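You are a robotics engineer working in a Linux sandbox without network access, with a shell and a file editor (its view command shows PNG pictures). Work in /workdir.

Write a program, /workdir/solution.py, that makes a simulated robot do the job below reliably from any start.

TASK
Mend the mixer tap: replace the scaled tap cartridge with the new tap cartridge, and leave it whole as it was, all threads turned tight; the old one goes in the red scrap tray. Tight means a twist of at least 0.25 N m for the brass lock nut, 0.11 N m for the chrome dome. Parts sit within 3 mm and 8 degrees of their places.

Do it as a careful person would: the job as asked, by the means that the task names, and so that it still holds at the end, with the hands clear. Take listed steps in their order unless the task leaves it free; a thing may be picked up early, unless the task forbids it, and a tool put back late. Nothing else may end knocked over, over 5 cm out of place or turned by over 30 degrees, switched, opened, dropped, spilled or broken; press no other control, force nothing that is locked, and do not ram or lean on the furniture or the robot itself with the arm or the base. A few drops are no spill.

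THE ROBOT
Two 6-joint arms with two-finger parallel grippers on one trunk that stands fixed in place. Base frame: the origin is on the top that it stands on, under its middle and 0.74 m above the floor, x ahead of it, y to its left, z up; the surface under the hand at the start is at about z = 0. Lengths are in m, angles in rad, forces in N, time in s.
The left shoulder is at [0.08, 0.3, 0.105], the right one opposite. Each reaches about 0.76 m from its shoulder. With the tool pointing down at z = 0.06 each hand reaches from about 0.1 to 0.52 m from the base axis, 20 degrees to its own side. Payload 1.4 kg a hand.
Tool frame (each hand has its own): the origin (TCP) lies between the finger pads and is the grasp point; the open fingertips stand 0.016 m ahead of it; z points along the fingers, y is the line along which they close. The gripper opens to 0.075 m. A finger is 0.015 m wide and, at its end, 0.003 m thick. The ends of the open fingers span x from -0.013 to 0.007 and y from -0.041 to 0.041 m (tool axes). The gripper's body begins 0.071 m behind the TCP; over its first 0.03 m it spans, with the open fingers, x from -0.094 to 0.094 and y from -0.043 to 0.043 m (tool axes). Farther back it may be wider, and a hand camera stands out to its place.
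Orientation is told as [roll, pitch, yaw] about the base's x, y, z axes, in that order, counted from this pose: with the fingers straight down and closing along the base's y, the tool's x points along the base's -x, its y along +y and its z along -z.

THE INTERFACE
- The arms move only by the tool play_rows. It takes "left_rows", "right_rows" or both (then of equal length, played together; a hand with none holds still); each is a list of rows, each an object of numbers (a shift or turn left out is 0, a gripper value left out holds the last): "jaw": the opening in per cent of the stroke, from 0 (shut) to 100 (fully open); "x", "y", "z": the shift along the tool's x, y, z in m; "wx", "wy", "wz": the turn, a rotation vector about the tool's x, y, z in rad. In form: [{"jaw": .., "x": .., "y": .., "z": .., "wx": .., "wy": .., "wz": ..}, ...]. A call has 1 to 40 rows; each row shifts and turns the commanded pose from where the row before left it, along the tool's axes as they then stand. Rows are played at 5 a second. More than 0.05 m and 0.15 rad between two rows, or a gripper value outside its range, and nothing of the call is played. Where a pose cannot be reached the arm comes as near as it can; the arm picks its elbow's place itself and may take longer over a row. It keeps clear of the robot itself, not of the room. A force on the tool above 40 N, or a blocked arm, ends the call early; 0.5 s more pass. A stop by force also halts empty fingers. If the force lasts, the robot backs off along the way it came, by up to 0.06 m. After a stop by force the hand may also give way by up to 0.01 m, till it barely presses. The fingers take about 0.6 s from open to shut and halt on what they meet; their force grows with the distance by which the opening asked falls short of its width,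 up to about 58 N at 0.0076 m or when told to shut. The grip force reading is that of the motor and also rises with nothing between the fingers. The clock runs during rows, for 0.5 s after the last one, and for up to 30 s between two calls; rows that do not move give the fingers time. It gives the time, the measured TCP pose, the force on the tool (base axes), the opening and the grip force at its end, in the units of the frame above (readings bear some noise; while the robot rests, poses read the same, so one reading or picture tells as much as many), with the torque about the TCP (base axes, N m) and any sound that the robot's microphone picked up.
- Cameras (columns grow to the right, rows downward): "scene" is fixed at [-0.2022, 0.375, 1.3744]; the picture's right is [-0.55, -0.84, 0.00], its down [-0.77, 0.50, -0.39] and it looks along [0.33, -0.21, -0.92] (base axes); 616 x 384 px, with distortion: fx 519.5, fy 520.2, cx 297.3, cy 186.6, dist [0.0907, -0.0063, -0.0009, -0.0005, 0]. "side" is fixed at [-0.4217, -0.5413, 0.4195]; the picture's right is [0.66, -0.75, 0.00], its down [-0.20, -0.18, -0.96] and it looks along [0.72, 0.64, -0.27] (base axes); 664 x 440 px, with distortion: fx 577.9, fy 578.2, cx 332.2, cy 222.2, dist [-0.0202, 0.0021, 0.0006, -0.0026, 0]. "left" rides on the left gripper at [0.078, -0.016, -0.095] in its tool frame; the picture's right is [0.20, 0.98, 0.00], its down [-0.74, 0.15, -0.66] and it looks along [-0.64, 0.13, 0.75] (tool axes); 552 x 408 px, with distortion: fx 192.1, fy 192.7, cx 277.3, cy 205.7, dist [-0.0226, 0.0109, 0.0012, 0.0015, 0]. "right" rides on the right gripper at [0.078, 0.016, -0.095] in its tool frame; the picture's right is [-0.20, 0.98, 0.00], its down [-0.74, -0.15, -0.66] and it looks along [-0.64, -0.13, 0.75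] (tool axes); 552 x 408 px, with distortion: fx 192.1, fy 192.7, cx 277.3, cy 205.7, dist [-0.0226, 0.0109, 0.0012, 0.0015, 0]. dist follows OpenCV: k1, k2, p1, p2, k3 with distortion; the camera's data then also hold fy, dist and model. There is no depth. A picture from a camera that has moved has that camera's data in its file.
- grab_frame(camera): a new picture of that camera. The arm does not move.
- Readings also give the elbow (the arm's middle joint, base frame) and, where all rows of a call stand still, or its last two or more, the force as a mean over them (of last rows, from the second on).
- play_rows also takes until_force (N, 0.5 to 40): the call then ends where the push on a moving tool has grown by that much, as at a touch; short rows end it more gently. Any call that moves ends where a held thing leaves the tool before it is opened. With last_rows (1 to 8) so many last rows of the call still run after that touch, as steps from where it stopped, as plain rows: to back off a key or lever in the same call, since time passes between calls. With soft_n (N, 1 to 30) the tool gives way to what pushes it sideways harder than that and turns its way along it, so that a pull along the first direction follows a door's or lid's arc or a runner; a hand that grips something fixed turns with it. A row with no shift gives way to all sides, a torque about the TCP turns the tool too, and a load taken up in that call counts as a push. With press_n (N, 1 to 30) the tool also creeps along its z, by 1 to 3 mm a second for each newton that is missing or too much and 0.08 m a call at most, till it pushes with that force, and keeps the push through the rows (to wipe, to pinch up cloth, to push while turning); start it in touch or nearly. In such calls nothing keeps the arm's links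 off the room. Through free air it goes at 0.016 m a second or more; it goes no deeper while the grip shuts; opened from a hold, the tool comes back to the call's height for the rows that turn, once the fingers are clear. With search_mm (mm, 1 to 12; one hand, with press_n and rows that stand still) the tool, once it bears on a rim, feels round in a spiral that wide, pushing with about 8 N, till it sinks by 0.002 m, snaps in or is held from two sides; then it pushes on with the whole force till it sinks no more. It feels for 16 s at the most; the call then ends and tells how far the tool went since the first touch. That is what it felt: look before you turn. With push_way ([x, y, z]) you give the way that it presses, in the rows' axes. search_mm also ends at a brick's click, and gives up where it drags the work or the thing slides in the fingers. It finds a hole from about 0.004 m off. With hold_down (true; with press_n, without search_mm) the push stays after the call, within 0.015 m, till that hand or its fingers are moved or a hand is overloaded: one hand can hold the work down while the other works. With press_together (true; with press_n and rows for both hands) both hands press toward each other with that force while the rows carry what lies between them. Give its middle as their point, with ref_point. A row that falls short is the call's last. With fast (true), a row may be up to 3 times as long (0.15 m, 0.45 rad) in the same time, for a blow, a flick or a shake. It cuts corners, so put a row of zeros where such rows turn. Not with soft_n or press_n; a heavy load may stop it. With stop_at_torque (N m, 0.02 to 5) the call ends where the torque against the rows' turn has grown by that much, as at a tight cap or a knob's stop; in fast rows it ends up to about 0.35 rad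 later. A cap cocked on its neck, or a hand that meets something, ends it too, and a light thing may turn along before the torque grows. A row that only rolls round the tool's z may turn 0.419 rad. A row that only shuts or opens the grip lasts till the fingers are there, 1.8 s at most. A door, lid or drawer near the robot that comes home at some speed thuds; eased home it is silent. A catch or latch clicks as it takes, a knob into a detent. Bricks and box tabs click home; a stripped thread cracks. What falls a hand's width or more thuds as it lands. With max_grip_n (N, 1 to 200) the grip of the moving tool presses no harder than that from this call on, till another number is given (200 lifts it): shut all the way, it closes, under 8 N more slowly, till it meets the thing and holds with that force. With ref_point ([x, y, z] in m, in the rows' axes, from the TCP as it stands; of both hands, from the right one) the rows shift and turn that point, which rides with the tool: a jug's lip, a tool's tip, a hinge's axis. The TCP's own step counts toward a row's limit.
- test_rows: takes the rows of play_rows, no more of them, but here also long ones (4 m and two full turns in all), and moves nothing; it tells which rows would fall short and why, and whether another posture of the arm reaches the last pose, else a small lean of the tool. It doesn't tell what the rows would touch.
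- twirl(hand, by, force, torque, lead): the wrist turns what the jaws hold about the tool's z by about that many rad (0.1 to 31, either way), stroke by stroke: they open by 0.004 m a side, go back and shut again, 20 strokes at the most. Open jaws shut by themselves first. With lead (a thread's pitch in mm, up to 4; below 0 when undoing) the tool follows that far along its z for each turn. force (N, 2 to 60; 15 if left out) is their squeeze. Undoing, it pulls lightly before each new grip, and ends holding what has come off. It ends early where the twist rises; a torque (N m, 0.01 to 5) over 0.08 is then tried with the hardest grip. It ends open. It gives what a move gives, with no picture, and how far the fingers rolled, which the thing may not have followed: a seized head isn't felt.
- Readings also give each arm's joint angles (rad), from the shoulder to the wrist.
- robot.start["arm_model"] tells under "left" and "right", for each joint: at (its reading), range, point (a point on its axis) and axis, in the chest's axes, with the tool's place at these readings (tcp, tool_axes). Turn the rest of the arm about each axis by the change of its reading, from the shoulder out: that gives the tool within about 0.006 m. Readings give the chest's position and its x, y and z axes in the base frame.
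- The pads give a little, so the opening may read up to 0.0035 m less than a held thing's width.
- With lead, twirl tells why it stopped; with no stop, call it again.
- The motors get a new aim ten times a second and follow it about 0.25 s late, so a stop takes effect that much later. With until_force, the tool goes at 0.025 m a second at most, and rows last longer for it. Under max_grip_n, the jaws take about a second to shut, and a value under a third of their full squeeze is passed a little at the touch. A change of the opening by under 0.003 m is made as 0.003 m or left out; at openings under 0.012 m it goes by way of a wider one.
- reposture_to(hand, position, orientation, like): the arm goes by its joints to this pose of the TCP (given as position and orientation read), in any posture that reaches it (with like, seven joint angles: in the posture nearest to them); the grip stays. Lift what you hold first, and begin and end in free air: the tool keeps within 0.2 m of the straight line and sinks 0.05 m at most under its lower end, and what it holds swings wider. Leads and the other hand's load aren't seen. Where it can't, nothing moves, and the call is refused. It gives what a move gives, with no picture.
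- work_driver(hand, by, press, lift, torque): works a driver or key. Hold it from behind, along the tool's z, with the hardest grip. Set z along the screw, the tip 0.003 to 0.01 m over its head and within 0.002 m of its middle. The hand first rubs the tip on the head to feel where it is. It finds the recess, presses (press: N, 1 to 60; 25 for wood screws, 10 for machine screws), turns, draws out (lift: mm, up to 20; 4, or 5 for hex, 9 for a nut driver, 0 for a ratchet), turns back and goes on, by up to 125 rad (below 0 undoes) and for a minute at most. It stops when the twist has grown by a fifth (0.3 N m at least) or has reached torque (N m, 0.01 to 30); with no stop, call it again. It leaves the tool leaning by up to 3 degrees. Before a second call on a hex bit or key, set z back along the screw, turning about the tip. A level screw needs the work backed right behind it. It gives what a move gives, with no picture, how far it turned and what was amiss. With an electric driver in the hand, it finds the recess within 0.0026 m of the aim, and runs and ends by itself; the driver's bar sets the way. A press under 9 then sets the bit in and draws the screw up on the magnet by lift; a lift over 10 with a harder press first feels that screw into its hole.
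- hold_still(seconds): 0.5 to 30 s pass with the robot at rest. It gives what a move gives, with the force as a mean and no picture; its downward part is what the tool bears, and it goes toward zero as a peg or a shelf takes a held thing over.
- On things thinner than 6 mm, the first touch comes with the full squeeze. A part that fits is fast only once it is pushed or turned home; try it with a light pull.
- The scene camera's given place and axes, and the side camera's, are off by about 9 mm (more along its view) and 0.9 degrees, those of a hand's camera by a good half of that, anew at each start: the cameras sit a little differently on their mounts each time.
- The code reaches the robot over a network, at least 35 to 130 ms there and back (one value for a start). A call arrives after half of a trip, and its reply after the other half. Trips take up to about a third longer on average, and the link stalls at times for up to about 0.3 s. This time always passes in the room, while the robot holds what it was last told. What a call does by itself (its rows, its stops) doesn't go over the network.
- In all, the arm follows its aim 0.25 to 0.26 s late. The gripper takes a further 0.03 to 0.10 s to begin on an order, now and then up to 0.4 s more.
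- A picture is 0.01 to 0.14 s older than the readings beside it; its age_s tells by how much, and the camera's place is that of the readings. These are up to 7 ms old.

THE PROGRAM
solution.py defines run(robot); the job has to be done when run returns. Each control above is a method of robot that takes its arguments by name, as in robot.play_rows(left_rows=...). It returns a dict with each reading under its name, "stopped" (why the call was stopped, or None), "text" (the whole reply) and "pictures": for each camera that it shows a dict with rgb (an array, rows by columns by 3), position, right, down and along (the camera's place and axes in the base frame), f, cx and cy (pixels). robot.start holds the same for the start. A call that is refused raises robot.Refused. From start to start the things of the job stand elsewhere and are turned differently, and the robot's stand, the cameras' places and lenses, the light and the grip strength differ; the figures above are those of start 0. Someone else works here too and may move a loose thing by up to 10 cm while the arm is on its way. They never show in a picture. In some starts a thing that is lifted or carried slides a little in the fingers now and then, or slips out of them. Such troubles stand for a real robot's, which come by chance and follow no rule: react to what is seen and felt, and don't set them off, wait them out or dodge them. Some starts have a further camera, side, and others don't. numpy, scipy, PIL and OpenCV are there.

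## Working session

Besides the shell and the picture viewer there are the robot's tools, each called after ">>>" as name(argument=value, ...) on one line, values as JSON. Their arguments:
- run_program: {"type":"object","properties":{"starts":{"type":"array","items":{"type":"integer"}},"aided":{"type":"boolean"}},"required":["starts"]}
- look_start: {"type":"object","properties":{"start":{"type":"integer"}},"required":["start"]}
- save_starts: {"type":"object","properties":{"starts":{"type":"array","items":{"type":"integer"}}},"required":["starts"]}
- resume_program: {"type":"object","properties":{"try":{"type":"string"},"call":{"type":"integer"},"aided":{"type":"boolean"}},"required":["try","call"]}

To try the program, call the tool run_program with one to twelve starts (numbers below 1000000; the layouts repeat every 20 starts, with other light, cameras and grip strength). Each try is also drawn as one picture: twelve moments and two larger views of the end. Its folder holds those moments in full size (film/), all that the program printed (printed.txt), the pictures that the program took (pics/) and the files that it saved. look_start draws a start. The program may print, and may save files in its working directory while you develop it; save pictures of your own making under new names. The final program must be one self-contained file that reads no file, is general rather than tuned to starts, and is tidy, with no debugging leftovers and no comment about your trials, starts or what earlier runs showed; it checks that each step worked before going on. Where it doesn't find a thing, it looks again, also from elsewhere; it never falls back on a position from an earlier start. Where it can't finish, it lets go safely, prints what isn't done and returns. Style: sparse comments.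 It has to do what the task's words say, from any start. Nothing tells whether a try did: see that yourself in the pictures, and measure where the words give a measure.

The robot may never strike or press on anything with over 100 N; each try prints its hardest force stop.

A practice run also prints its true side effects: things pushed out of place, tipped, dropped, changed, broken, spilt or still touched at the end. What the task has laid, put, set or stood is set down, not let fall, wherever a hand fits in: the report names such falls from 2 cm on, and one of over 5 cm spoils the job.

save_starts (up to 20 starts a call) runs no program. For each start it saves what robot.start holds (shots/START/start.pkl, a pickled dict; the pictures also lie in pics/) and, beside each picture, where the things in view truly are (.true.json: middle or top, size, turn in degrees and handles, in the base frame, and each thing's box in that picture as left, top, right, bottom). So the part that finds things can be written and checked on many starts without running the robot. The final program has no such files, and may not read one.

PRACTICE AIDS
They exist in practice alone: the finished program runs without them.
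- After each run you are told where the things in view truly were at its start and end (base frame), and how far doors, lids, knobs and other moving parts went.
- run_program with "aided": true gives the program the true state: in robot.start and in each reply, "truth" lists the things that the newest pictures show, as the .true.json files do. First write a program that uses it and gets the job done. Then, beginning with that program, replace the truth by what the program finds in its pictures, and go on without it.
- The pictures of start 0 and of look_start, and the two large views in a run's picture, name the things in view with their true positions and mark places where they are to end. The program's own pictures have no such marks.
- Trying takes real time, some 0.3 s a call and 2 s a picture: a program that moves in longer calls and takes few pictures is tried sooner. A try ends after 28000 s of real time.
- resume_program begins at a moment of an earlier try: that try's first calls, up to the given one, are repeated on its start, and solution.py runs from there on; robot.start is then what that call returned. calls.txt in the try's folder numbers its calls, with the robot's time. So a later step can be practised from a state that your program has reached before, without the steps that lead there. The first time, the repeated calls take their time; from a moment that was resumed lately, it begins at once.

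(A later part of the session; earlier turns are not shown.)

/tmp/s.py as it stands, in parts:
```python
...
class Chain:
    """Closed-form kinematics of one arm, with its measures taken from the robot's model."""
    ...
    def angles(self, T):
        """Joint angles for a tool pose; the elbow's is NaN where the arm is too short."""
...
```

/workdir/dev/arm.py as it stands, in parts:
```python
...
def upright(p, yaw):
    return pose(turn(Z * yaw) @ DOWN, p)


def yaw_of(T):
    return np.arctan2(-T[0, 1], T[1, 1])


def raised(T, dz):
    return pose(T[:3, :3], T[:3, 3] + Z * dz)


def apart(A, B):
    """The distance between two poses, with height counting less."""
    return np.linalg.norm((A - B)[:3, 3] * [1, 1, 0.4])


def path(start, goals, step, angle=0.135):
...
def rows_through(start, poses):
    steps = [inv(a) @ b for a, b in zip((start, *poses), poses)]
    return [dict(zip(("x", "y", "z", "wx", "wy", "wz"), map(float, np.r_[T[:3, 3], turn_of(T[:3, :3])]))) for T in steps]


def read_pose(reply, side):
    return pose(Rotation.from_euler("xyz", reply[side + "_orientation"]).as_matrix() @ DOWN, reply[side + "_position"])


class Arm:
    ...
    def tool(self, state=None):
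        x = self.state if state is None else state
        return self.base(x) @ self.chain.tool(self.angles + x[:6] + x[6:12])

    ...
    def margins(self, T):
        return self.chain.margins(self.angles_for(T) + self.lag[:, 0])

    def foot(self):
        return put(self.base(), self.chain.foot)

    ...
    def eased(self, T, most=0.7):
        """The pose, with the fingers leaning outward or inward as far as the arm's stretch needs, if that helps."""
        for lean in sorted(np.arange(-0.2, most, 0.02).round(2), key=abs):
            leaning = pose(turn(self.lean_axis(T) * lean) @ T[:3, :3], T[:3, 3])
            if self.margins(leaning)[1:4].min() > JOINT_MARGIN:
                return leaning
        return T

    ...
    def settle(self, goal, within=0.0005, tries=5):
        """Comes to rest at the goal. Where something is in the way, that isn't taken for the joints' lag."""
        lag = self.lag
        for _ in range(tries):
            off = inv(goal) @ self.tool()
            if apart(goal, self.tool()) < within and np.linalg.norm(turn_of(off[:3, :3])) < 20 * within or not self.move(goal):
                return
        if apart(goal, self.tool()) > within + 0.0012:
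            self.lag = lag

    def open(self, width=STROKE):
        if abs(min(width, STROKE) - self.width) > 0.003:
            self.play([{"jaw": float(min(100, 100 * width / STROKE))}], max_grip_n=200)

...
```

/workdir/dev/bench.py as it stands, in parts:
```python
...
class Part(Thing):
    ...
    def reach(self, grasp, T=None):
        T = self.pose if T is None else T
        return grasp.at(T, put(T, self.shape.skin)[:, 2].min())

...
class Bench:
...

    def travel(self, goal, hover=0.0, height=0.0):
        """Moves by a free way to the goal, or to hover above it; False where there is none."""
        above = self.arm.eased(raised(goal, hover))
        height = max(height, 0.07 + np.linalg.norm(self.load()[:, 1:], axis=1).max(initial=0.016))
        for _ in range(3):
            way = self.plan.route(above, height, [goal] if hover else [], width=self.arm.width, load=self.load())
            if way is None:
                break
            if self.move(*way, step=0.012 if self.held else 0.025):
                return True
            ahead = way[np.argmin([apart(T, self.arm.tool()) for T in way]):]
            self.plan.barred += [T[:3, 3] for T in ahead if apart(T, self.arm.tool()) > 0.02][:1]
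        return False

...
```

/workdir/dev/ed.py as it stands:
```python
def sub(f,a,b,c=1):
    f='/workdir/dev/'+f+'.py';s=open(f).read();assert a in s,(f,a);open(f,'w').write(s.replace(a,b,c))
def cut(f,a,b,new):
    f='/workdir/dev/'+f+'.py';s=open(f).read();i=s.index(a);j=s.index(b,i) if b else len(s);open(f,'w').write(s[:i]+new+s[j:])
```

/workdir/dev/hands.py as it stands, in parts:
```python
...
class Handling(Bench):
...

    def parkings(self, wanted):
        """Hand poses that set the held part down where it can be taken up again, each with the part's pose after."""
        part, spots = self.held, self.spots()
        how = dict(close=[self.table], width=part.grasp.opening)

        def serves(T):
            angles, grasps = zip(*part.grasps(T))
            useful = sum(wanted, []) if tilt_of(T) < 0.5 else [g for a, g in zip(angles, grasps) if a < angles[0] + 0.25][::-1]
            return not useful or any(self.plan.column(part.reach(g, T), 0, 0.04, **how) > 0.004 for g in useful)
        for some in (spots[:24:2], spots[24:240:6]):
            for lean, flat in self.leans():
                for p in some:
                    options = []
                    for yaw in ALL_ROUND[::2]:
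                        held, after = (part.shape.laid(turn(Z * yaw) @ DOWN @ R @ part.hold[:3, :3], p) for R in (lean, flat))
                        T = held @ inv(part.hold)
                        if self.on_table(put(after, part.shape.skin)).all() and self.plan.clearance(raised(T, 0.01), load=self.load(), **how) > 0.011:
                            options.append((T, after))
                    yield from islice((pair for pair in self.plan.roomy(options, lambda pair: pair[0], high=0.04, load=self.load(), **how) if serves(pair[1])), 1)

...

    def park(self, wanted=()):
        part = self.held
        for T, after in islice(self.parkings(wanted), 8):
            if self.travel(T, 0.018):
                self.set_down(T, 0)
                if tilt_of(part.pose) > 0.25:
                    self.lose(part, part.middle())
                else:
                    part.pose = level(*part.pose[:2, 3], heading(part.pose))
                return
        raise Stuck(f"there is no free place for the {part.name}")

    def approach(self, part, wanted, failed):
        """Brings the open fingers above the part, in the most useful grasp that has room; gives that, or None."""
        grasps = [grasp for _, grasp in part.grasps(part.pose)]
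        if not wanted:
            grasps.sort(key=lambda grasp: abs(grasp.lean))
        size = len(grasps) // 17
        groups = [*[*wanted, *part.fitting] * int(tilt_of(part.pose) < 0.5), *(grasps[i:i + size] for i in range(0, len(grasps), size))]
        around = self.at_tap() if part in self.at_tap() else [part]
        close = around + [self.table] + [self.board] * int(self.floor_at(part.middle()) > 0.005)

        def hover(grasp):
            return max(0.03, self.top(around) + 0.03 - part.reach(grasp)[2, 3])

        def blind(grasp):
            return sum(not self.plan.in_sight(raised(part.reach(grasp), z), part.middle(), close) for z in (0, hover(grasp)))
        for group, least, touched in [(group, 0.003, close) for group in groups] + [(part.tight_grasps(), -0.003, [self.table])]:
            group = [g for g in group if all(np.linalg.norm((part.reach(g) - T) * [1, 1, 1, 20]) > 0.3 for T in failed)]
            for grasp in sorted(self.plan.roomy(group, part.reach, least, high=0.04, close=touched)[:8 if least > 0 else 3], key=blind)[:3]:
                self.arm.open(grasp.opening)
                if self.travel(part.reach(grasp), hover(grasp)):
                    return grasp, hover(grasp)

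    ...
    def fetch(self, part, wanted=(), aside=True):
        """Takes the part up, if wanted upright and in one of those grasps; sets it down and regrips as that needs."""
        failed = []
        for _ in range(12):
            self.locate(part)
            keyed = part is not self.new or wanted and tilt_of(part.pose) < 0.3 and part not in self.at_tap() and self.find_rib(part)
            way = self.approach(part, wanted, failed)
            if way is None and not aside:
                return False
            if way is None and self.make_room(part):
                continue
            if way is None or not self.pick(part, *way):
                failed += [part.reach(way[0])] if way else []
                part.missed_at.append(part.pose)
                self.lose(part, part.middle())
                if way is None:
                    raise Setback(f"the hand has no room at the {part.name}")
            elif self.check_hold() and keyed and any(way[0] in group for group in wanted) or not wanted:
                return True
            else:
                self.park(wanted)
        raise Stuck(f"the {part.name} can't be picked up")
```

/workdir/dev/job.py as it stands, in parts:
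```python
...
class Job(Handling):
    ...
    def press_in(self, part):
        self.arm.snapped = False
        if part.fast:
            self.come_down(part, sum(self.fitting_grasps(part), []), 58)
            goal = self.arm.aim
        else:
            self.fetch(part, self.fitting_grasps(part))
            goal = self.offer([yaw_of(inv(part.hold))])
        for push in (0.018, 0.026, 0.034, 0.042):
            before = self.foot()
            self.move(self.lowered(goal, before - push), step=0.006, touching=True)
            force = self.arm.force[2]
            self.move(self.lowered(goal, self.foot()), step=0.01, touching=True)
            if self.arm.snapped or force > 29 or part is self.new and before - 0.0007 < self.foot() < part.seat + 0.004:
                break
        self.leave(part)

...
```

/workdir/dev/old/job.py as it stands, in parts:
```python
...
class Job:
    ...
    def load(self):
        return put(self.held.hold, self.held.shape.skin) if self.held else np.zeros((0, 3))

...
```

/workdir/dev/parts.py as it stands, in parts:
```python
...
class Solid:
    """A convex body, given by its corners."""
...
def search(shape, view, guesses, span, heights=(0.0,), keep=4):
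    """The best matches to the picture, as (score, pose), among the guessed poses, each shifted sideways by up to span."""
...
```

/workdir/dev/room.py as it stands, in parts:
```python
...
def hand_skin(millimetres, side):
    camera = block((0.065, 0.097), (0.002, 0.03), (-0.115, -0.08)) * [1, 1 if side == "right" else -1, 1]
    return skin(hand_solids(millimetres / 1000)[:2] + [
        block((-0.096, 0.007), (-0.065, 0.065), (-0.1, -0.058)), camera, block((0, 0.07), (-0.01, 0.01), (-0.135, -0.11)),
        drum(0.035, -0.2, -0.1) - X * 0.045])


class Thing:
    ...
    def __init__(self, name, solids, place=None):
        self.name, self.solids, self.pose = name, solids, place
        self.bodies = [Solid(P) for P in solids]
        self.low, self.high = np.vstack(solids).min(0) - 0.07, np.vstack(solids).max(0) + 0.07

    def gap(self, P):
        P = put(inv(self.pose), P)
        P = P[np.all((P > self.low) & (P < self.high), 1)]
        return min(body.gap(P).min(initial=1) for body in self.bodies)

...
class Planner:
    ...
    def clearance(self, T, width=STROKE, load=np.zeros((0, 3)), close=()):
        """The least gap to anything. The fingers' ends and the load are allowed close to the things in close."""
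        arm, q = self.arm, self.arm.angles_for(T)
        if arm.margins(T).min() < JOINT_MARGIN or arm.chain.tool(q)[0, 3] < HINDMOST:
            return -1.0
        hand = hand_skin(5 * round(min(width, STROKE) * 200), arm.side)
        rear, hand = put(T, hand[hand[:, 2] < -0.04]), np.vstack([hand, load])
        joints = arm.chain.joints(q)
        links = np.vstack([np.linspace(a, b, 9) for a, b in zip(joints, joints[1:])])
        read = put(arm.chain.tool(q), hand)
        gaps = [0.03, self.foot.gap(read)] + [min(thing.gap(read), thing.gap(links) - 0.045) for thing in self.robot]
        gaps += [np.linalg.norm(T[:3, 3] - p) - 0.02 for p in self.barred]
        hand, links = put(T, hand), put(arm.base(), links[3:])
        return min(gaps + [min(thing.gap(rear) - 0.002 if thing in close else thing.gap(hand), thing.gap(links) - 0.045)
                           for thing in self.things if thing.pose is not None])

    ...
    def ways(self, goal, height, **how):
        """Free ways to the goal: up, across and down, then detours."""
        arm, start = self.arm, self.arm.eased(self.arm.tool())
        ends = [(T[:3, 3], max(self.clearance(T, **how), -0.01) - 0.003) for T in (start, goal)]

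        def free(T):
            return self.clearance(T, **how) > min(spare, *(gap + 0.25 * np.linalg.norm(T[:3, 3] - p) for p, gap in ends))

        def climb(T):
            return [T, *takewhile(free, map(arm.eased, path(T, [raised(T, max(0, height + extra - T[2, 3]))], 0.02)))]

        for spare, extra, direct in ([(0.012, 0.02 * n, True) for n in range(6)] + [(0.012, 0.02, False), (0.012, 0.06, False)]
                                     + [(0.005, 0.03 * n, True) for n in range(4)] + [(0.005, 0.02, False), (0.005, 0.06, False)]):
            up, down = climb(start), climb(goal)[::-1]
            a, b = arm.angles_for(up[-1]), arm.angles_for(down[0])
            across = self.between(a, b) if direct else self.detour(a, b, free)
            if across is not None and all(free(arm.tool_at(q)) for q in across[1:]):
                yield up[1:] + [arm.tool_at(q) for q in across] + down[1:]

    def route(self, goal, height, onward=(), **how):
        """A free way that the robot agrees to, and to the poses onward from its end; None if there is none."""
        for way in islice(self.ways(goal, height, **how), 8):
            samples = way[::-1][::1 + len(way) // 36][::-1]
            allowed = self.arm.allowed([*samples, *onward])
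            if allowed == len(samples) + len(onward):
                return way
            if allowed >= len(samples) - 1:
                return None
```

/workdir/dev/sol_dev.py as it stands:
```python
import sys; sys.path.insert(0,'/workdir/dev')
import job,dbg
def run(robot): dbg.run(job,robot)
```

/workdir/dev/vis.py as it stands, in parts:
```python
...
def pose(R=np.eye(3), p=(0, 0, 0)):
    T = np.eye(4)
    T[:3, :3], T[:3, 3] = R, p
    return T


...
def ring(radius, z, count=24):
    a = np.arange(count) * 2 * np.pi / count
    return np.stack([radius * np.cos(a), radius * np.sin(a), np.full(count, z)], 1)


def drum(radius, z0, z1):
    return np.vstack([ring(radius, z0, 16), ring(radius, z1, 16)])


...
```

```bash
cd /workdir; dev/f 039_start234 150 240 | cut -c1-200 | grep -v sight
```

```text
150 set_down/sink p[50 237.2 83.7] tilt[-0.2 0.1] yaw150.1 off [0.8 0.5 1.4] F [1 0.9 0.8] w 0.0082
151 set_down/sink p[49.8 237.4 76.3] tilt[-0.1 0.2] yaw150.1 off [1 0.3 -1.7] F [0.5 2.8 3.7] w 0.0082
152 set_down/sink p[49.6 237 75.8] tilt[0.2 0.3] yaw150.1 off [1.1 0.7 -8.6] F [0.1 1.8 7.3] w 0.0082
152 -> sink scaled 0.0067
153 scrap/set_down p[49.3 236 76.2] tilt[0.1 0] yaw150.2 off [1.4 1.7 -1.4] F [-0.6 -3.6 -1.6] w 0.0082
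158 face/travel p[-73.8 -2.2 104.7] tilt[-0.1 0.3] yaw165.1 off [0.8 -0.2 0.3] F [0.7 1.4 1] w 0.0746
159 fetch/locate LOOK 0 p[-74.2 -2.5 104.5] tilt[-0.2 0.4] yaw165.1 shift [-0.3 -0.2 -0.3]
161 face/travel p[-94.9 16.9 105.6] tilt[0.2 -0.2] yaw-150.2 off [-1.4 1.6 -0.6] F [0.2 0.8 0.2] w 0.0746
162 fetch/find_rib LOOK 106 p[-93.9 12.8 101.4] tilt[0.3 -1.3] yaw-150.5 shift [0.9 -4.1 -4.2]
164 face/travel p[-78.9 -19.7 105.3] tilt[0.3 0.4] yaw119.6 off [-1.5 -2.3 -0.3] F [0.9 -1 -1.5] w 0.0746
165 fetch/find_rib LOOK 151 p[-78.1 -18.8 106.5] tilt[0.5 0.4] yaw119.9 shift [0.9 0.8 1.1]
165 -> find_rib new True [0.1363 1.0181] p[-105.1 -10.4 -1] tilt[0 0]^ yaw-146.6 true[-103.9 -11.9 0] tilt0 yaw-148
168 approach/travel p[-107.6 -11.5 94.6] tilt[-0.4 -0.2] yaw34.1 off [1.7 0.5 -0] F [-0.7 0.9 -0.2] w 0.0346
168 -> approach new 0.008 0.026 [180 0 0] 0.03
169 fetch/pick LOOK 134 p[-107.9 -11.9 95.2] tilt[-0.2 0.2] yaw34.5 shift [-0.3 -0.3 0.6]
170 !!TEXT right hand out of reach approached as far as the arm can: row 2 (row 2: the arm would meet the robot's body; short by 0.01 m and 0 rad)
171 s p[-105.4 -13 74.8] tilt[-0.2 -0.2] yaw33.3 off [0 0 0] F [-0.8 -0.7 -0.2] w 0.0346
172 fetch/pick LOOK 118 p[-105.3 -13 74.2] tilt[-0.1 -0.2] yaw33.2 shift [0.2 0 -0.6]
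173 !!TEXT right hand out of reach approached as far as the arm can: row 1 (row 1: the arm would meet the robot's body; short by 0.007 m and 0 rad)
174 s p[-105.3 -12.6 72.4] tilt[-0.1 -0.1] yaw33.2 off [0 0 0] F [-0.2 -1 -0.3] w 0.0346
175 fetch/pick LOOK 119 p[-105.2 -12.5 72.3] tilt[-0.1 0] yaw33.2 shift [0.1 0.2 -0.1]
176 !!TEXT right hand out of reach approached as far as the arm can: row 1 (row 1: the arm would meet the robot's body; short by 0.008 m and 0.017 rad)
177 s p[-105.1 -12.1 72.3] tilt[-0 0.1] yaw33.2 off [0 0 0] F [0.6 -0.1 -0.1] w 0.0346
178 fetch/pick LOOK 121 p[-105.2 -12.1 72.2] tilt[-0 0.1] yaw33.2 shift [-0.1 -0.1 -0]
179 !!TEXT right hand out of reach approached as far as the arm can: row 1 (row 1: the arm would meet the robot's body; short by 0.008 m and 0.017 rad)
180 s p[-105.3 -11.7 72.1] tilt[0 0.2] yaw33.3 off [0 0 0] F [-0.2 -0.2 -0.1] w 0.0346
181 take/grip p[-105.2 -11.6 72.1] tilt[0 0.2] yaw33.3 off [-0 -0.1 0] F [0.3 0.1 0.3] w 0.0079
182 fetch/pick p[-105.1 -12.8 91.2] tilt[0.1 0.1] yaw33.4 off [-0.1 1.1 0.9] F [0.7 0.2 -2.7] w 0.0079
182 -> pick new True
183 fetch/check_hold LOOK 98 p[-104.9 -12.6 91.5] tilt[0.1 0.2] yaw33.2 shift [0.2 0.1 0.3]
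183 -> check_hold new True 0.49 hold p[-0.1 0 73.1] tilt[-0.4 0] yaw-180 at p[-104.6 -12.3 18.5] tilt[0.2 0]^ yaw-146.8 true[-103 -12.9 19] tilt0 yaw-147
184 !test right hand would fall short: row 29 (row 29: joint 4 at its end (1 is at the shoulder); short by 0.004 m and 0.07 rad; no clear posture reaches the last pose from he
184 !travel False p[0.6 0 153.1] tilt[-0.4 -0] yaw-180 0.1
184 !!SETBACK the arm finds no way to the tap with the new
186 park/travel p[-20.1 127.7 90.3] tilt[0.7 0.1] yaw29.3 off [-2.4 0.5 0.8] F [0.2 1.1 -0.3] w 0.0079
187 set_down/check_hold LOOK 145 p[-19.1 129.6 90.1] tilt[0.5 0.2] yaw29.3 shift [1.1 1.9 -0.2]
187 -> check_hold new True 0.5 hold p[-0 0 72.8] tilt[-0.2 0] yaw-180 at p[-18.4 129.8 17.3] tilt[-0.4 -0.1]^ yaw-150.7 true[-19.8 128.5 17] tilt1 yaw-151
188 set_down/sink p[-20.4 128.5 81.3] tilt[0.5 0.2] yaw29.8 off [-2.1 -0.3 -0.2] F [0.3 -0.4 -0.1] w 0.0079
189 set_down/sink p[-20.2 127.9 73] tilt[0.6 0.3] yaw29.8 off [-2.4 0.3 -0.7] F [0.9 1.3 1.9] w 0.0079
190 set_down/sink p[-20.5 128.1 72.7] tilt[0.5 0.4] yaw29.9 off [-2.1 0 -8.8] F [1.6 1.8 7.6] w 0.0079
190 -> sink new -0.0002
191 park/set_down p[-21.3 126.8 73.6] tilt[0.4 0.1] yaw30 off [-1.3 1.4 -1.9] F [-0.5 0.7 0.6] w 0.0079
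196 face/travel p[-32.3 103.7 104.3] tilt[-0 0] yaw30.2 off [0.4 -1 0.7] F [0.9 1.1 0.5] w 0.0746
197 fetch/locate LOOK 147 p[-32.2 103.4 104.5] tilt[0.3 0.1] yaw30.2 shift [0.1 -0.4 0.3]
199 face/travel p[-30.9 102.5 104.7] tilt[-0.1 0.1] yaw30.1 off [-0 -0.2 0.3] F [-0.3 0.9 -0.5] w 0.0746
200 fetch/find_rib LOOK 156 p[-32 103 104.9] tilt[-0.1 0.3] yaw30.3 shift [-1.1 0.5 0.2]
202 face/travel p[2.3 114.9 106.6] tilt[-0.1 0.2] yaw119.6 off [2 0.4 -1.6] F [0.8 -1.8 -0.3] w 0.0746
203 fetch/find_rib LOOK 111 p[3.9 114 105] tilt[-0.4 0] yaw119.1 shift [1.6 -0.8 -1.6]
203 -> find_rib new True [0.9674 0.1505] p[-19.5 126 0.1] tilt[0 0]^ yaw-152.1 true[-20 125.5 0] tilt0 yaw-150
206 approach/travel p[-20.1 125.2 94.7] tilt[-0.1 -0.1] yaw28.3 off [-0.2 0.3 0.9] F [1.2 0.7 0.4] w 0.0347
206 -> approach new 0.008 0.026 [180 0 0] 0.03
207 fetch/pick LOOK 153 p[-20.9 125.8 95.6] tilt[-0.2 -0.2] yaw28.8 shift [-0.8 0.5 0.8]
208 s p[-20.8 125.6 65.8] tilt[-0.1 -0] yaw27.9 off [0.4 0.1 0] F [-0.5 0.8 1.6] w 0.0347
209 fetch/pick LOOK 148 p[-20.2 125.4 65.9] tilt[-0.2 -0.1] yaw28 shift [0.5 -0.2 0.1]
210 take/grip p[-20.7 124.5 64] tilt[-0.3 -0.3] yaw28 off [0.4 1.2 1.8] F [-0.7 0 -0.3] w 0.0083
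211 fetch/pick p[-19.7 123.2 82.7] tilt[-0.3 -0.6] yaw27.8 off [-1.1 1.3 1.2] F [-1 -0.4 -1] w 0.0083
211 -> pick new True
212 fetch/check_hold LOOK 150 p[-19.7 124.2 82.3] tilt[-0.2 -0.5] yaw27.8 shift [-0 1 -0.5]
212 -> check_hold new True 0.38 hold p[-3.2 0 64.9] tilt[0.3 0] yaw180 at p[-17.1 125.2 17.4] tilt[-0 0.3]^ yaw-152.2 true[-19.1 124.5 18] tilt0 yaw-151
214 offer/travel p[0.1 -1.2 158.2] tilt[3 5] yaw-179.9 off [2.8 1.2 0.7] F [0.5 1.9 0.3] w 0.0083
215 offer/check_hold LOOK 159 p[-1 -2.7 157.2] tilt[2.8 5] yaw179.8 shift [-1.1 -1.5 -0.9]
215 -> check_hold new True 0.43 hold p[-3.4 0 65.1] tilt[0.6 0] yaw180 at p[-1.2 2.9 92.3] tilt[-2.2 -5]^ yaw-0.2 true[-1.5 -0 92] tilt5 yaw1
216 s p[3.7 0.4 155.3] tilt[2.9 3.8] yaw-179.8 off [-1.1 -0.4 0.5] F [-0.5 -1.6 -2] w 0.0083
217 press_in/offer p[4.3 -0.1 149.4] tilt[2.2 1.8] yaw-179.9 off [-1.6 0.1 -0.2] F [-0.5 -0.2 -0.2] w 0.0083
218 offer/centre LOOK 161 p[4.1 0.3 149.5] tilt[2.3 1.9] yaw-179.6 shift [-0.2 0.5 0.2]
219 s p[2.9 0 148.2] tilt[1.7 1.5] yaw179.9 off [-0.2 -0 1] F [-0.3 -0.9 0.5] w 0.0083
220 offer/centre LOOK 161 p[2.8 0 148.1] tilt[1.8 1.5] yaw180 shift [-0.1 -0 -0.1]
221 offer/sink p[1.8 0.3 140.3] tilt[0.5 0.1] yaw179.8 off [0.9 -0.3 -1.8] F [-1.9 0.1 0.2] w 0.0083
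222 offer/sink p[1.5 0.6 132.4] tilt[0.4 0.1] yaw-179.9 off [1.2 -0.6 -1.1] F [0.2 0.5 0.7] w 0.0083
223 offer/sink p[1.4 0.5 128.5] tilt[0.4 0.3] yaw180 off [1.3 -0.5 -5.2] F [-0.6 1.2 5] w 0.0083
224 offer/sink p[1.2 0.4 128.5] tilt[0.4 0.3] yaw180 off [1.4 -0.4 -5.4] F [-0.7 -0.8 4.5] w 0.0083
224 -> sink new 0.0633
225 attempt/press_in p[0.7 -0.7 126.4] tilt[0.7 1.8] yaw-179.9 off [2 0.7 -16] F [-4.6 0.4 15.4] w 0.0083
226 attempt/press_in p[1.5 0.5 128.2] tilt[0.2 0.3] yaw-179.9 off [1.2 -0.5 -2.3] F [-0.7 -0.1 0.3] w 0.0083
227 attempt/press_in p[0.2 -0.9 120.5] tilt[0.8 2] yaw-179.9 off [2.5 0.9 -18.4] F [-3 -1.7 16.5] w 0.0083
228 attempt/press_in p[1.4 0.5 122] tilt[0.2 0.2] yaw-179.9 off [1.3 -0.5 -2.1] F [-2.2 -1.1 0.1] w 0.0083
229 attempt/press_in p[0.2 -1.5 116.2] tilt[1 2] yaw-179.9 off [2.4 1.5 -28.2] F [-5.3 -3.6 28.8] w 0.0084
230 attempt/press_in p[1.1 0.1 119.7] tilt[0.5 0.6] yaw-179.8 off [1.6 -0.1 -4.1] F [0.1 -0.3 -0.8] w 0.0083
231 !!TEXT stops so far: 1 the hardest at 42 N stopped in row 7: the force on the tool passed its limit at 42 N (the readings are from after the stop)
232 !!TEXT stops so far: 1 the hardest at 42 N
232 attempt/press_in p[0.7 -0.9 119.4] tilt[1.6 2.8] yaw-179.3 off [0 0 0] F [1.3 0.4 1] w 0.0084
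233 !!TEXT stops so far: 1 the hardest at 42 N
233 attempt/press_in p[2.2 0.4 119.5] tilt[0.5 0.5] yaw180 off [0.4 -0.4 -0.9] F [-2.7 -1.9 -1.3] w 0.0083
234 !!TEXT stops so far: 1 the hardest at 42 N
235 !!TEXT stops so far: 1 the hardest at 42 N
236 leave/seated LOOK 168 p[4.3 1.8 150.3] tilt[2 2.7] yaw-179.9 shift [0.2 -0.5 -0.2]
236 -> seated new True [0.6397 -0.002] true[0.5 -0.1 56] tilt1 yaw0
237 !!TEXT stops so far: 1 the hardest at 42 N
239 !!TEXT stops so far: 1 the hardest at 42 N
239 face/travel p[59.1 -221.7 104] tilt[0 -0.1] yaw74.9 off [-0 1.2 1] F [-0.1 1 0.8] w 0.075
240 fetch/locate LOOK 61 p[64.4 -219.5 107.9] tilt[1.2 0.4] yaw75.2 shift [5.4 2.2 3.9]
```

```bash
cd /workdir; cat > solution.py <<'EOF'
import sys; sys.path.insert(0,'/workdir/dev')
import job,pickle,re,numpy as np
from job import *
def run(robot):
    r=robot.start;rng=np.random.default_rng(1);out=[]
    chains={s:Chain(r["arm_model"][s],np.array(r["chest position"])) for s in("left","right")}
    for w in (75,35):
      if w<75: robot.play_rows(left_rows=[{"jaw":w/.75}],right_rows=[{"jaw":w/.75}])
      k=0
      while k<120:
        side=("left","right")[k%2];c=chains[side];s=-1 if side=='left' else 1
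        a=rng.uniform(-0.5,2.0);d=np.array([np.sin(a),s*np.cos(a),0]);f=c.foot*[1,1,0];yaw=np.arctan2(d[1],d[0])+rng.uniform(-1.6,1.6)
        p=f+d*rng.uniform(0.1,0.16);A,B=upright(p+Z*0.12,yaw),upright(p+Z*0.012,yaw)
        if c.margins(c.angles(raised(A,-.03))).min()<0.02 or c.margins(c.angles(B)).min()<0.02: continue
        if c.margins(c.angles(A)).min()<0.02: A=raised(A,-.03)
        T0=read_pose(r,side);q0,q1=c.angles(T0),c.angles(A);k+=1
        poses=[c.tool(q) for q in np.linspace(q0,q1,5)[1:]]+[pose(A[:3,:3],A[:3,3]+(B-A)[:3,3]*t) for t in np.linspace(0,1,37)[1:]]
        t=robot.test_rows(**{side+"_rows":rows_through(T0,poses)})["text"]
        out.append((side,w,poses,t))
    pickle.dump((out,{k:v for k,v in r.items() if k!='pictures'}),open('probe.pkl','wb'))
EOF
```

```text
(no output)
```

>>> run_program(starts=[236], aided=true)

```text
start 236: the program ran to its end; ended at 21 s after 241 calls; force stops 0; side effects: none; picture: runs/041_start236/film.png
truly, at the start (base frame, m): new tap cartridge middle [0.074, 0.144, 0.032], turned -130.0 degrees; chrome dome middle [0.033, -0.111, 0.085], turned 59.0 degrees; tap lever middle [0.058, -0.126, 0.117], turned 59.0 degrees; red scrap tray top [0.243, 0.03, 0.004], turned -91.0 degrees; red scrap tray middle [0.243, 0.03, 0.014], turned 89.0 degrees
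truly, at the end (base frame, m): new tap cartridge middle [0.074, 0.144, 0.032], turned -130.0 degrees; chrome dome middle [0.033, -0.111, 0.085], turned 59.0 degrees; tap lever middle [0.058, -0.126, 0.117], turned 59.0 degrees; red scrap tray top [0.243, 0.03, 0.004], turned -91.0 degrees; red scrap tray middle [0.243, 0.03, 0.014], turned 89.0 degrees
```

```bash
cd /workdir/dev; cp sol_dev.py ../solution.py; cat > /tmp/pr3.py <<'EOF'
import sys;sys.path.insert(0,'/workdir/dev')
from job import *
import pickle,re,collections
np.set_printoptions(linewidth=200,suppress=True)
out,r=pickle.load(open('/workdir/runs/041_start236/probe.pkl','rb'))
chains={s:Chain(r["arm_model"][s],np.array(r["chest position"])) for s in("left","right")}
print(collections.Counter((k,re.sub(r'.*\(row \d+: ([^;]*);.*',r'\1',t.split('\n')[0])[:60]) for s,k,p,t in out))
ok=[];bad=[]
for side,w,poses,t in out:
    m=re.search(r"\(row (\d+): ([^;]*); short by ([\d.]+)",t);c=chains[side]
    S=Solid(drum(0.061,0,0.14)+c.foot*[1,1,0]);h=hand_skin(w,side)
    if not m: ok.append(round(min(S.gap(put(T,h)).min() for T in poses)*1000));continue
    if int(m[1])<6: continue
    T=poses[int(m[1])-1];g=S.gap(put(T,h));i=g.argmin()
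    bad.append((round(g.min()*1000),side[0],w,m[2][-12:],((T[:3,3]-c.foot*[1,1,0])*1000).round().tolist(),round(np.degrees(yaw_of(T))),(h[i]*1000).round().tolist(),((put(T,h[i])-c.foot*[1,1,0])*1000).round().tolist()))
print(sorted(ok)[:40]);print(len(bad))
for b in sorted(bad)[::-2][:30]: print(*b)
EOF
python /tmp/pr3.py
```

```text
Counter({(75, "the arm would meet the robot's body"): 78, (35, "the arm would meet the robot's body"): 63, (35, 'every row is in reach'): 57, (75, 'every row is in reach'): 42})
[-12, -8, -8, -6, -4, -4, -4, -3, -3, -3, -3, 0, 1, 2, 2, 3, 3, 3, 4, 4, 4, 4, 5, 6, 6, 6, 6, 7, 7, 7, 9, 10, 10, 10, 10, 11, 11, 11, 12, 13]
135
39 r 75 robot's body [108.0, 16.0, 99.0] 13 [65.0, 2.0, -80.0] [44.0, 3.0, 179.0]
36 r 75 robot's body [39.0, 105.0, 96.0] 78 [65.0, 2.0, -80.0] [23.0, 42.0, 176.0]
36 l 35 robot's body [5.0, -106.0, 96.0] -88 [65.0, -30.0, -80.0] [-28.0, -42.0, 176.0]
34 r 35 robot's body [85.0, 57.0, 99.0] 35 [8.0, 18.0, -70.0] [68.0, 67.0, 169.0]
33 l 75 robot's body [98.0, -36.0, 93.0] -20 [65.0, -30.0, -80.0] [27.0, -42.0, 173.0]
31 r 75 robot's body [-67.0, 143.0, 18.0] 36 [7.0, -65.0, -100.0] [-35.0, 86.0, 118.0]
30 l 35 robot's body [-26.0, -105.0, 90.0] -123 [65.0, -30.0, -80.0] [-15.0, -34.0, 170.0]
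27 r 35 robot's body [85.0, 74.0, 87.0] 40 [65.0, 2.0, -80.0] [34.0, 33.0, 167.0]
27 l 75 robot's body [-3.0, -151.0, 69.0] -168 [7.0, -65.0, -89.0] [-10.0, -86.0, 158.0]
27 l 75 robot's body [-18.0, -140.0, 69.0] -39 [7.0, 65.0, -78.0] [17.0, -85.0, 147.0]
27 l 35 robot's body [116.0, -4.0, 87.0] -8 [65.0, -30.0, -80.0] [48.0, -25.0, 167.0]
25 r 75 robot's body [-58.0, 111.0, 69.0] 74 [8.0, -64.0, -70.0] [1.0, 86.0, 139.0]
24 r 35 robot's body [47.0, 112.0, 84.0] 75 [65.0, 2.0, -80.0] [29.0, 50.0, 164.0]
24 l 75 robot's body [-3.0, -114.0, 84.0] -111 [65.0, -30.0, -80.0] [-8.0, -42.0, 164.0]
24 l 35 robot's body [113.0, -11.0, 84.0] -5 [65.0, -30.0, -80.0] [45.0, -35.0, 164.0]
21 l 75 robot's body [111.0, 39.0, 81.0] 2 [65.0, -30.0, -80.0] [47.0, 8.0, 161.0]
21 l 35 robot's body [13.0, -146.0, 24.0] -170 [7.0, -65.0, -100.0] [9.0, -80.0, 124.0]
21 l 35 robot's body [-20.0, -120.0, 81.0] -103 [65.0, -30.0, -80.0] [-35.0, -50.0, 161.0]
19 l 75 robot's body [0.0, -145.0, 69.0] 0 [2.0, 65.0, -80.0] [-1.0, -80.0, 149.0]
18 l 75 robot's body [-20.0, -119.0, 78.0] -120 [65.0, -30.0, -80.0] [-13.0, -47.0, 158.0]
18 l 35 robot's body [-12.0, -126.0, 78.0] -106 [65.0, -30.0, -80.0] [-23.0, -55.0, 158.0]
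15 r 75 robot's body [48.0, 113.0, 75.0] 93 [65.0, 2.0, -80.0] [49.0, 48.0, 155.0]
15 l 35 robot's body [50.0, -130.0, 24.0] -145 [7.0, -65.0, -100.0] [19.0, -72.0, 124.0]
14 l 75 robot's body [26.0, -136.0, 69.0] -170 [7.0, -65.0, -58.0] [21.0, -71.0, 127.0]
12 r 75 robot's body [122.0, 32.0, 72.0] 43 [65.0, 9.0, -80.0] [68.0, -6.0, 152.0]
12 l 75 robot's body [56.0, -127.0, 69.0] -147 [7.0, -65.0, -58.0] [26.0, -68.0, 127.0]
11 l 75 robot's body [4.0, -117.0, 69.0] -37 [8.0, 64.0, -70.0] [36.0, -61.0, 139.0]
9 r 75 robot's body [67.0, 108.0, 69.0] 89 [65.0, 30.0, -80.0] [35.0, 44.0, 149.0]
9 r 75 robot's body [-11.0, 119.0, 69.0] 72 [65.0, 2.0, -80.0] [-32.0, 57.0, 149.0]
9 r 35 robot's body [43.0, 97.0, 69.0] 20 [7.0, -65.0, -78.0] [60.0, 34.0, 147.0]
```

```bash
cd /workdir/dev; cat > /tmp/e.py <<'EOF'
from ed import *
sub('room',"""        gaps = [0.03, self.foot.gap(read)] + [min(thing.gap(read), thing.gap(links) - 0.045) for thing in self.robot]
""","""        post, idle = self.robot
        gaps = [0.03, self.foot.gap(read), post.gap(read), post.gap(links) - 0.045, idle.gap(read) - 0.008, idle.gap(links) - 0.08]
""")
sub('room',"np.vstack(solids).min(0) - 0.07, np.vstack(solids).max(0) + 0.07","np.vstack(solids).min(0) - 0.1, np.vstack(solids).max(0) + 0.1")
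sub('room',"""        ends = [(T[:3, 3], max(self.clearance(T, **how), -0.01) - 0.003) for T in (start, goal)]

        def free""","""
        def free""")
sub('room',"""            up, down = climb(start), climb(goal)[::-1]
""","""            ends = [(T[:3, 3], max(self.clearance(T, **how), -0.02) - 0.003) for T in (start, goal)]
            up, down = climb(start), climb(goal)[::-1]
""")
cut('room','        for way in islice(self.ways(goal, height, **how), 8):',None,'') if False else None
s=open('room.py').read();i=s.index('        for way in islice(self.ways(goal, height, **how), 8):')
s=s[:i]+'''        barred, agreed = self.barred, None
        for way in islice(self.ways(goal, height, **how), 8):
            samples = way[::-1][::1 + len(way) // 36][::-1]
            allowed = self.arm.allowed([*samples, *onward])
            if allowed >= len(samples) - 1:
                agreed = way if allowed == len(samples) + len(onward) else None
                break
            self.barred = self.barred + [samples[allowed][:3, 3]]
        self.barred = barred
        return agreed
'''
open('room.py','w').write(s)
sub('bench','''    def travel(self, goal, hover=0.0, height=0.0):
        """Moves by a free way to the goal, or to hover above it; False where there is none."""
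        above = self.arm.eased(raised(goal, hover))
''','''    def travel(self, goal, hover=0.0, height=0.0, play=0.0):
        """Moves by a free way to the goal, or to hover above it if the arm has that play there; False where it can't."""
        above, onward = self.arm.eased(raised(goal, hover)), [pose(p=shift) @ goal for shift in ring(play, 0, 4) if hover]
''')
sub('bench',"self.plan.route(above, height, [goal] if hover else [], width","self.plan.route(above, height, onward, width")
sub('hands',"            if self.travel(T, 0.018):","            if self.travel(T, 0.018, play=0.005):")
sub('hands',"                if self.travel(part.reach(grasp), hover(grasp)):","                if self.travel(part.reach(grasp), hover(grasp), play=0.005 * (least > 0)):")
sub('hands','''    def parkings(self, wanted):
        """Hand poses that set the held part down where it can be taken up again, each with the part's pose after."""
        part, spots = self.held, self.spots()
''','''    def parkings(self, wanted, shunned):
        """Hand poses that set the held part down where it can be taken up again, each with the part's pose after."""
        part, spots = self.held, [p for p in self.spots() if all(np.hypot(*(p - q)[:2]) > 0.05 for q in shunned)]
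''')
sub('hands','''    def park(self, wanted=()):
        part = self.held
        for T, after in islice(self.parkings(wanted), 8):''','''    def park(self, wanted=(), shunned=()):
        part = self.held
        for T, after in islice(self.parkings(wanted, shunned), 8):''')
sub('hands',"""        failed = []
        for _ in range(12):""","""        failed, taken_at = [], []
        for _ in range(12):""")
sub('hands',"""            else:
                self.park(wanted)
""","""            else:
                taken_at.append(self.arm.tool()[:3, 3])
                self.park(wanted, taken_at[1:][-3:])
""")
EOF
PYTHONPATH=. python /tmp/e.py; python -c "import job"; cat res; ls ../runs/039_start236/*.pk | head -40; grep -n "def allowed" -A8 arm.py
```

```text
#!/bin/bash
# usage: res run_start call 'python code using j'
f=$(ls /workdir/runs/$1/job_$(printf %04d $2)_*.pk | head -1)
cat > /workdir/solution.py <<X
import sys; sys.path.insert(0,'/workdir/dev')
import job,dbg
from job import *
from dbg import log
def run(robot):
    j=dbg.restore(job,robot,'$f')
    def go():
        ${3:-dbg.rest(j)}
    dbg.guarded(go)
X
echo $f
../runs/039_start236/job_0000_attempt.pk
../runs/039_start236/job_0009_attempt.pk
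../runs/039_start236/job_0009_pull_out.pk
../runs/039_start236/job_0033_park.pk
../runs/039_start236/job_0043_attempt.pk
../runs/039_start236/job_0043_unscrew.pk
../runs/039_start236/job_0140_park.pk
../runs/039_start236/job_0150_attempt.pk
../runs/039_start236/job_0150_unscrew.pk
../runs/039_start236/job_0284_park.pk
../runs/039_start236/job_0296_attempt.pk
../runs/039_start236/job_0296_pull_out.pk
../runs/039_start236/job_0312_scrap.pk
../runs/039_start236/job_0324_attempt.pk
../runs/039_start236/job_0324_fetch.pk
../runs/039_start236/job_0324_press_in.pk
../runs/039_start236/job_0351_park.pk
../runs/039_start236/job_0380_park.pk
../runs/039_start236/job_0410_park.pk
../runs/039_start236/job_0443_park.pk
../runs/039_start236/job_0473_park.pk
../runs/039_start236/job_0525_offer.pk
../runs/039_start236/job_0533_park.pk
../runs/039_start236/job_0603_give_up.pk
../runs/039_start236/job_0603_park.pk
130:    def allowed(self, poses):
131-        """How many of the poses (40 at most) the robot agrees to pass through, one after the other."""
132-        commands = [self.chain.tool(self.angles_for(T) + self.lag[:, 0]) for T in poses]
133-        text = self.robot.test_rows(**{self.side + "_rows": rows_through(self.command, commands)})["text"]
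134-        short = re.search(r"\(row (\d+)", text)
135-        return int(short[1]) - 1 if short else len(poses)
136-
137-    def play(self, rows, **options):
138-        """Plays the rows; False where they ended early or fell short."""
```

```bash
cd /workdir/dev; cat > /tmp/e.py <<'EOF'
from ed import *
sub('job',"""        for push in (0.018, 0.026, 0.034, 0.042):
            before = self.foot()
""","""        push, force = 0.01, 0.0
        for _ in range(4):
            before, push = self.foot(), min(push + 0.008, push * 32 / max(force, 1))
""")
EOF
PYTHONPATH=. python /tmp/e.py; ./res 039_start236 324
```

```text
/workdir/runs/039_start236/job_0324_attempt.pk
```

>>> resume_program(try="039_start236", call=324, aided=true)

```text
start 236: the program ran to its end; ended at 1009 s after 471 calls; force stops 0; side effects: none; picture: runs/042_start236/film.png
truly, at the start (base frame, m): new tap cartridge middle [0.074, 0.144, 0.032], turned -130.0 degrees; chrome dome middle [0.033, -0.111, 0.085], turned 59.0 degrees; tap lever middle [0.058, -0.126, 0.117], turned 59.0 degrees; red scrap tray top [0.243, 0.03, 0.004], turned -91.0 degrees; red scrap tray middle [0.243, 0.03, 0.014], turned 89.0 degrees
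truly, at the end (base frame, m): new tap cartridge middle [0.034, -0.112, 0.088], turned 58.0 degrees; chrome dome middle [0.033, -0.111, 0.085], turned 141.0 degrees; tap lever middle [0.058, -0.126, 0.117], turned 60.0 degrees; scaled tap cartridge middle [0.246, 0.027, 0.036], turned 28.0 degrees; red scrap tray top [0.244, 0.03, 0.004], turned -91.0 degrees; red scrap tray middle [0.244, 0.03, 0.014], turned 89.0 degrees
```

```bash
cd /workdir; grep -E "==|-> (approach|pick|hunt|find_rib|seated)|!" runs/042_start236/log.txt | cut -c1-170 | head -70
```

```text
324 == attempt t435.8 cpu1
324 == press_in new cartridge t435.8 cpu1
324 == fetch new cartridge t435.8 cpu1
331 -> find_rib new cartridge True [0.6798, 0.1485] p[-96.2, 239.0, -0.8] tilt[0.0, 0.0]^ yaw169.1 true[-94.7 239.5 0] tilt0 yaw171
334 -> approach new cartridge 0.008 0.026 [0.0, 0.0, 0.0] 0.03
360 -> pick new cartridge True
361 == park t468.3 cpu2
381 -> find_rib new cartridge True [0.9527, 0.2527] p[-26.7, 264.5, 2.5] tilt[0.0, 0.0]^ yaw56.2 true[-25.6 261.4 0] tilt0 yaw60
383 !test right hand would fall short: row 11 (row 11: the arm would meet the other arm; short by 0.008 m and 0.0 rad; another posture of the arm reaches the last pose)
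383 !travel False p[-25.9, 264.0, 68.0] tilt[0.0, 0.0] yaw146.2 0.1
385 -> approach new cartridge 0.008 0.026 [0.0, 0.0, 0.0] 0.03
393 -> pick new cartridge True
394 == park t509.3 cpu4
414 -> find_rib new cartridge True [0.9968, 0.0979] p[-105.1, 173.9, 0.4] tilt[0.0, 0.0]^ yaw64.3 true[-105.3 172.7 0] tilt0 yaw60
417 -> approach new cartridge 0.008 0.026 [90.0, 0.0, 0.0] 0.03
424 -> pick new cartridge True
425 == offer t543.3 cpu5
444 -> seated new cartridge True [0.5526, 0.001] true[-0.1 -0.3 56] tilt1 yaw-1
444 == attempt t570.9 cpu6
444 == screw_on lock nut t570.9 cpu6
444 == fetch lock nut t570.9 cpu6
451 -> approach lock nut 0.048 0.026 [15.0, 0.0, 0.0] 0.0356
456 -> pick lock nut True
457 == offer t595.5 cpu7
602 -> seated lock nut True [0.7696, 0.001] true[0.0 0.0 72] tilt0 yaw10
602 == attempt t779.5 cpu9
602 == screw_on dome t779.5 cpu9
602 == fetch dome t779.5 cpu9
608 -> approach dome 0.054 0.026 [345.0, 0.0, 0.0] 0.04
621 -> pick dome True
622 == offer t796.9 cpu10
725 -> seated dome True [0.6245, 0.001] true[0.0 0.0 68] tilt0 yaw82
725 == attempt t937.8 cpu11
725 == press_in lever t937.8 cpu11
725 == fetch lever t937.8 cpu11
731 -> approach lever 0.042 0.026 [18.0, 0.0, 0.0] 0.0391
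757 -> pick lever True
758 !!MOVED tap lever [0.202, -0.112, 0.014] [0.201, -0.118, 0.02] 15.0 14.0 3
758 == offer t967.3 cpu13
788 !!TEXT heard: snap
792 -> seated lever True [0.5117, 0.001] true[0.7 -0.5 103] tilt0 yaw1
792 == attempt t1002.6 cpu13
795 == END t1008.6 cpu13
```

```bash
cd /workdir; dev/f 042_start236 729 760 | cut -c1-170; dev/f 042_start236 334 361 | cut -c1-150
```

```text
731 approach/travel p[122.4 107.7 55.8] tilt[0 0.1] yaw-26.5 off [-0.7 0.4 0.8] F [-0.2 -1.1 0.8] w 0.0683
731 -> approach lever 0.042 0.026 [18 0 0] 0.0391
732 fetch/pick LOOK 78 p[123.3 109.7 59.8] tilt[-0.1 0.6] yaw-26.5 shift [0.9 2 4]
732 -> sight lever True 0.71 p[125.1 107.6 1.9] tilt[0 0]^ yaw-43.8 true[124.9 106 0] tilt0 yaw-44
737 s p[122.1 107.5 21] tilt[-0 -0.1] yaw-25.8 off [0.3 1.5 -1.6] F [0.1 -2 8.5] w 0.068
738 fetch/pick LOOK 74 p[122 109.5 22.8] tilt[-0.2 0.1] yaw-25.9 shift [-0.1 2 1.8]
738 -> sight lever True 0.72 p[125.4 109.2 3.9] tilt[0 0]^ yaw-43.3 true[124.9 106 0] tilt0 yaw-44
743 s p[122.2 109.3 22.8] tilt[-0.2 -0.2] yaw-25.3 off [0.5 1.1 -1.4] F [-2.6 -3.5 9.8] w 0.068
744 fetch/pick LOOK 75 p[122.2 110.1 23.4] tilt[-0.2 -0.2] yaw-25.2 shift [0 0.8 0.6]
744 -> sight lever True 0.69 p[125 110 4.7] tilt[0 0]^ yaw-42.9 true[124.9 106 0] tilt0 yaw-44
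749 s p[121.7 109.9 23.2] tilt[-0.1 -0.4] yaw-24.9 off [0.6 1.3 -1] F [-1.8 -3.2 10.8] w 0.068
750 fetch/pick LOOK 75 p[122.2 110.3 23.3] tilt[-0.2 -0.5] yaw-25.1 shift [0.5 0.4 0.1]
750 -> sight lever True 0.7 p[124.7 110.3 4.8] tilt[0 0]^ yaw-44.3 true[124.9 106 0] tilt0 yaw-44
755 s p[121.8 110.5 23.4] tilt[-0.2 -0] yaw-26.5 off [0.2 1.1 -1.1] F [-0.1 -1.8 11.5] w 0.068
756 take/grip p[122.2 112.6 22.9] tilt[-0.1 0.4] yaw-26.7 off [-0.2 -1.1 -0.7] F [0.4 -1.5 8.4] w 0.0411
757 fetch/pick p[124.3 107 28.9] tilt[1.1 -2] yaw-27.5 off [-2.1 5.7 14] F [-0.4 -1 -2.8] w 0.0411
757 -> pick lever True
758 !!MOVED tap lever [0.202 -0.112 0.014] [0.201 -0.118 0.02] 15 14 3
758 fetch/check_hold LOOK 74 p[124.6 106.9 28.2] tilt[1.1 -2.1] yaw-27.5 shift [0.3 -0 -0.8]
758 -> check_hold lever True 0.56 hold p[-3.7 0 18.2] tilt[0.3 -0] yaw16.9 at p[128.3 104.6 10.1] tilt[-1.4 2.2]^ yaw-44.4 true[127.5 100.7 4] tilt3 yaw-45

334 approach/travel p[-95.3 241.1 96.9] tilt[-1.7 2.3] yaw169 off [0.2 -2.3 -2.2] F [0.1 -1.1 0.2] w 0.0343
334 -> approach new 0.008 0.026 [0 0 0] 0.03
335 fetch/pick LOOK 0 p[-95.5 240.9 97] tilt[-1.7 2.3] yaw169 shift [-0.2 -0.2 0.1]
335 -> sight new True 0.7 p[-98.7 239.1 -1.4] tilt[0 0]^ yaw169.3 true[-94.7 239.5 0] tilt0 yaw171
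336 s p[-98.3 236.6 93.1] tilt[-1 1.3] yaw169.5 off [0.5 2.3 1] F [0.4 0.2 0.3] w 0.0343
337 fetch/pick LOOK 0 p[-98.3 236.6 93.1] tilt[-1 1.3] yaw169.5 shift [-0 -0 0]
337 -> sight new True 0.69 p[-98 238.7 -0.8] tilt[0 0]^ yaw169.4 true[-94.7 239.5 0] tilt0 yaw171
342 s p[-96.6 238 62.8] tilt[0.1 -0.3] yaw169.4 off [-0.5 0.5 1.9] F [-0.5 -0.2 -0.9] w 0.0343
343 fetch/pick LOOK 0 p[-96.6 238 62.8] tilt[0.1 -0.3] yaw169.4 shift [-0 -0 0]
343 -> sight new True 0.65 p[-96 239 0.7] tilt[0 0]^ yaw169.6 true[-94.7 239.5 0] tilt0 yaw171
347 s p[-95.3 239.1 66.5] tilt[-0.1 0.4] yaw169.5 off [0.3 -0.3 -0.3] F [-0.4 0.9 -0.1] w 0.0343
348 fetch/pick LOOK 0 p[-95.3 239.1 66.5] tilt[-0.1 0.4] yaw169.5 shift [-0 -0 0]
348 -> sight new True 0.65 p[-97.4 238.8 -0.2] tilt[0 0]^ yaw169.6 true[-94.7 239.5 0] tilt0 yaw171
353 s p[-95.9 237.8 64] tilt[0.3 -0.3] yaw169.7 off [-0.5 0.9 1.3] F [0.3 -2.2 -0.8] w 0.0343
354 fetch/pick LOOK 0 p[-95.9 237.8 64] tilt[0.3 -0.3] yaw169.7 shift [-0 -0 0]
354 -> sight new True 0.66 p[-98.3 238.3 0.1] tilt[0 0]^ yaw169.4 true[-94.7 239.5 0] tilt0 yaw171
358 s p[-97.5 238.2 67.7] tilt[-0.3 0.3] yaw169.5 off [0.2 -0.1 -2.1] F [0.4 -2.3 -0.1] w 0.0343
359 take/grip p[-95.8 236.9 66.5] tilt[0.1 -0.4] yaw169.4 off [-1.5 1.2 -0.9] F [-0.8 0.8 1.5] w 0.0082
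360 fetch/pick p[-95.9 236.7 83.8] tilt[-0.2 0.3] yaw169.5 off [0.1 0.2 2.7] F [-0.3 3.7 0] w 0.0082
360 -> pick new True
361 fetch/check_hold LOOK 0 p[-95.9 236.7 83.8] tilt[-0.2 0.3] yaw169.5 shift [-0 -0 0]
361 -> check_hold new True 0.48 hold p[-2.8 0 67.1] tilt[1.1 0] yaw0 at p[-98.9 237.5 16.7] tilt[1.3 -0.5]^ yaw169.5 true[-95.1 238.1 16] tilt0 yaw170
```

```bash
cd /workdir/dev; cat > /tmp/e.py <<'EOF'
from ed import *
sub('arm',"""        if apart(goal, self.tool()) > within + 0.0012:
""","""        if apart(goal, self.tool()) > within + 0.0012 or np.abs(self.lag - lag).max() > 0.012:
""")
EOF
PYTHONPATH=. python /tmp/e.py; cp sol_dev.py ../solution.py
```

```text
(no output)
```

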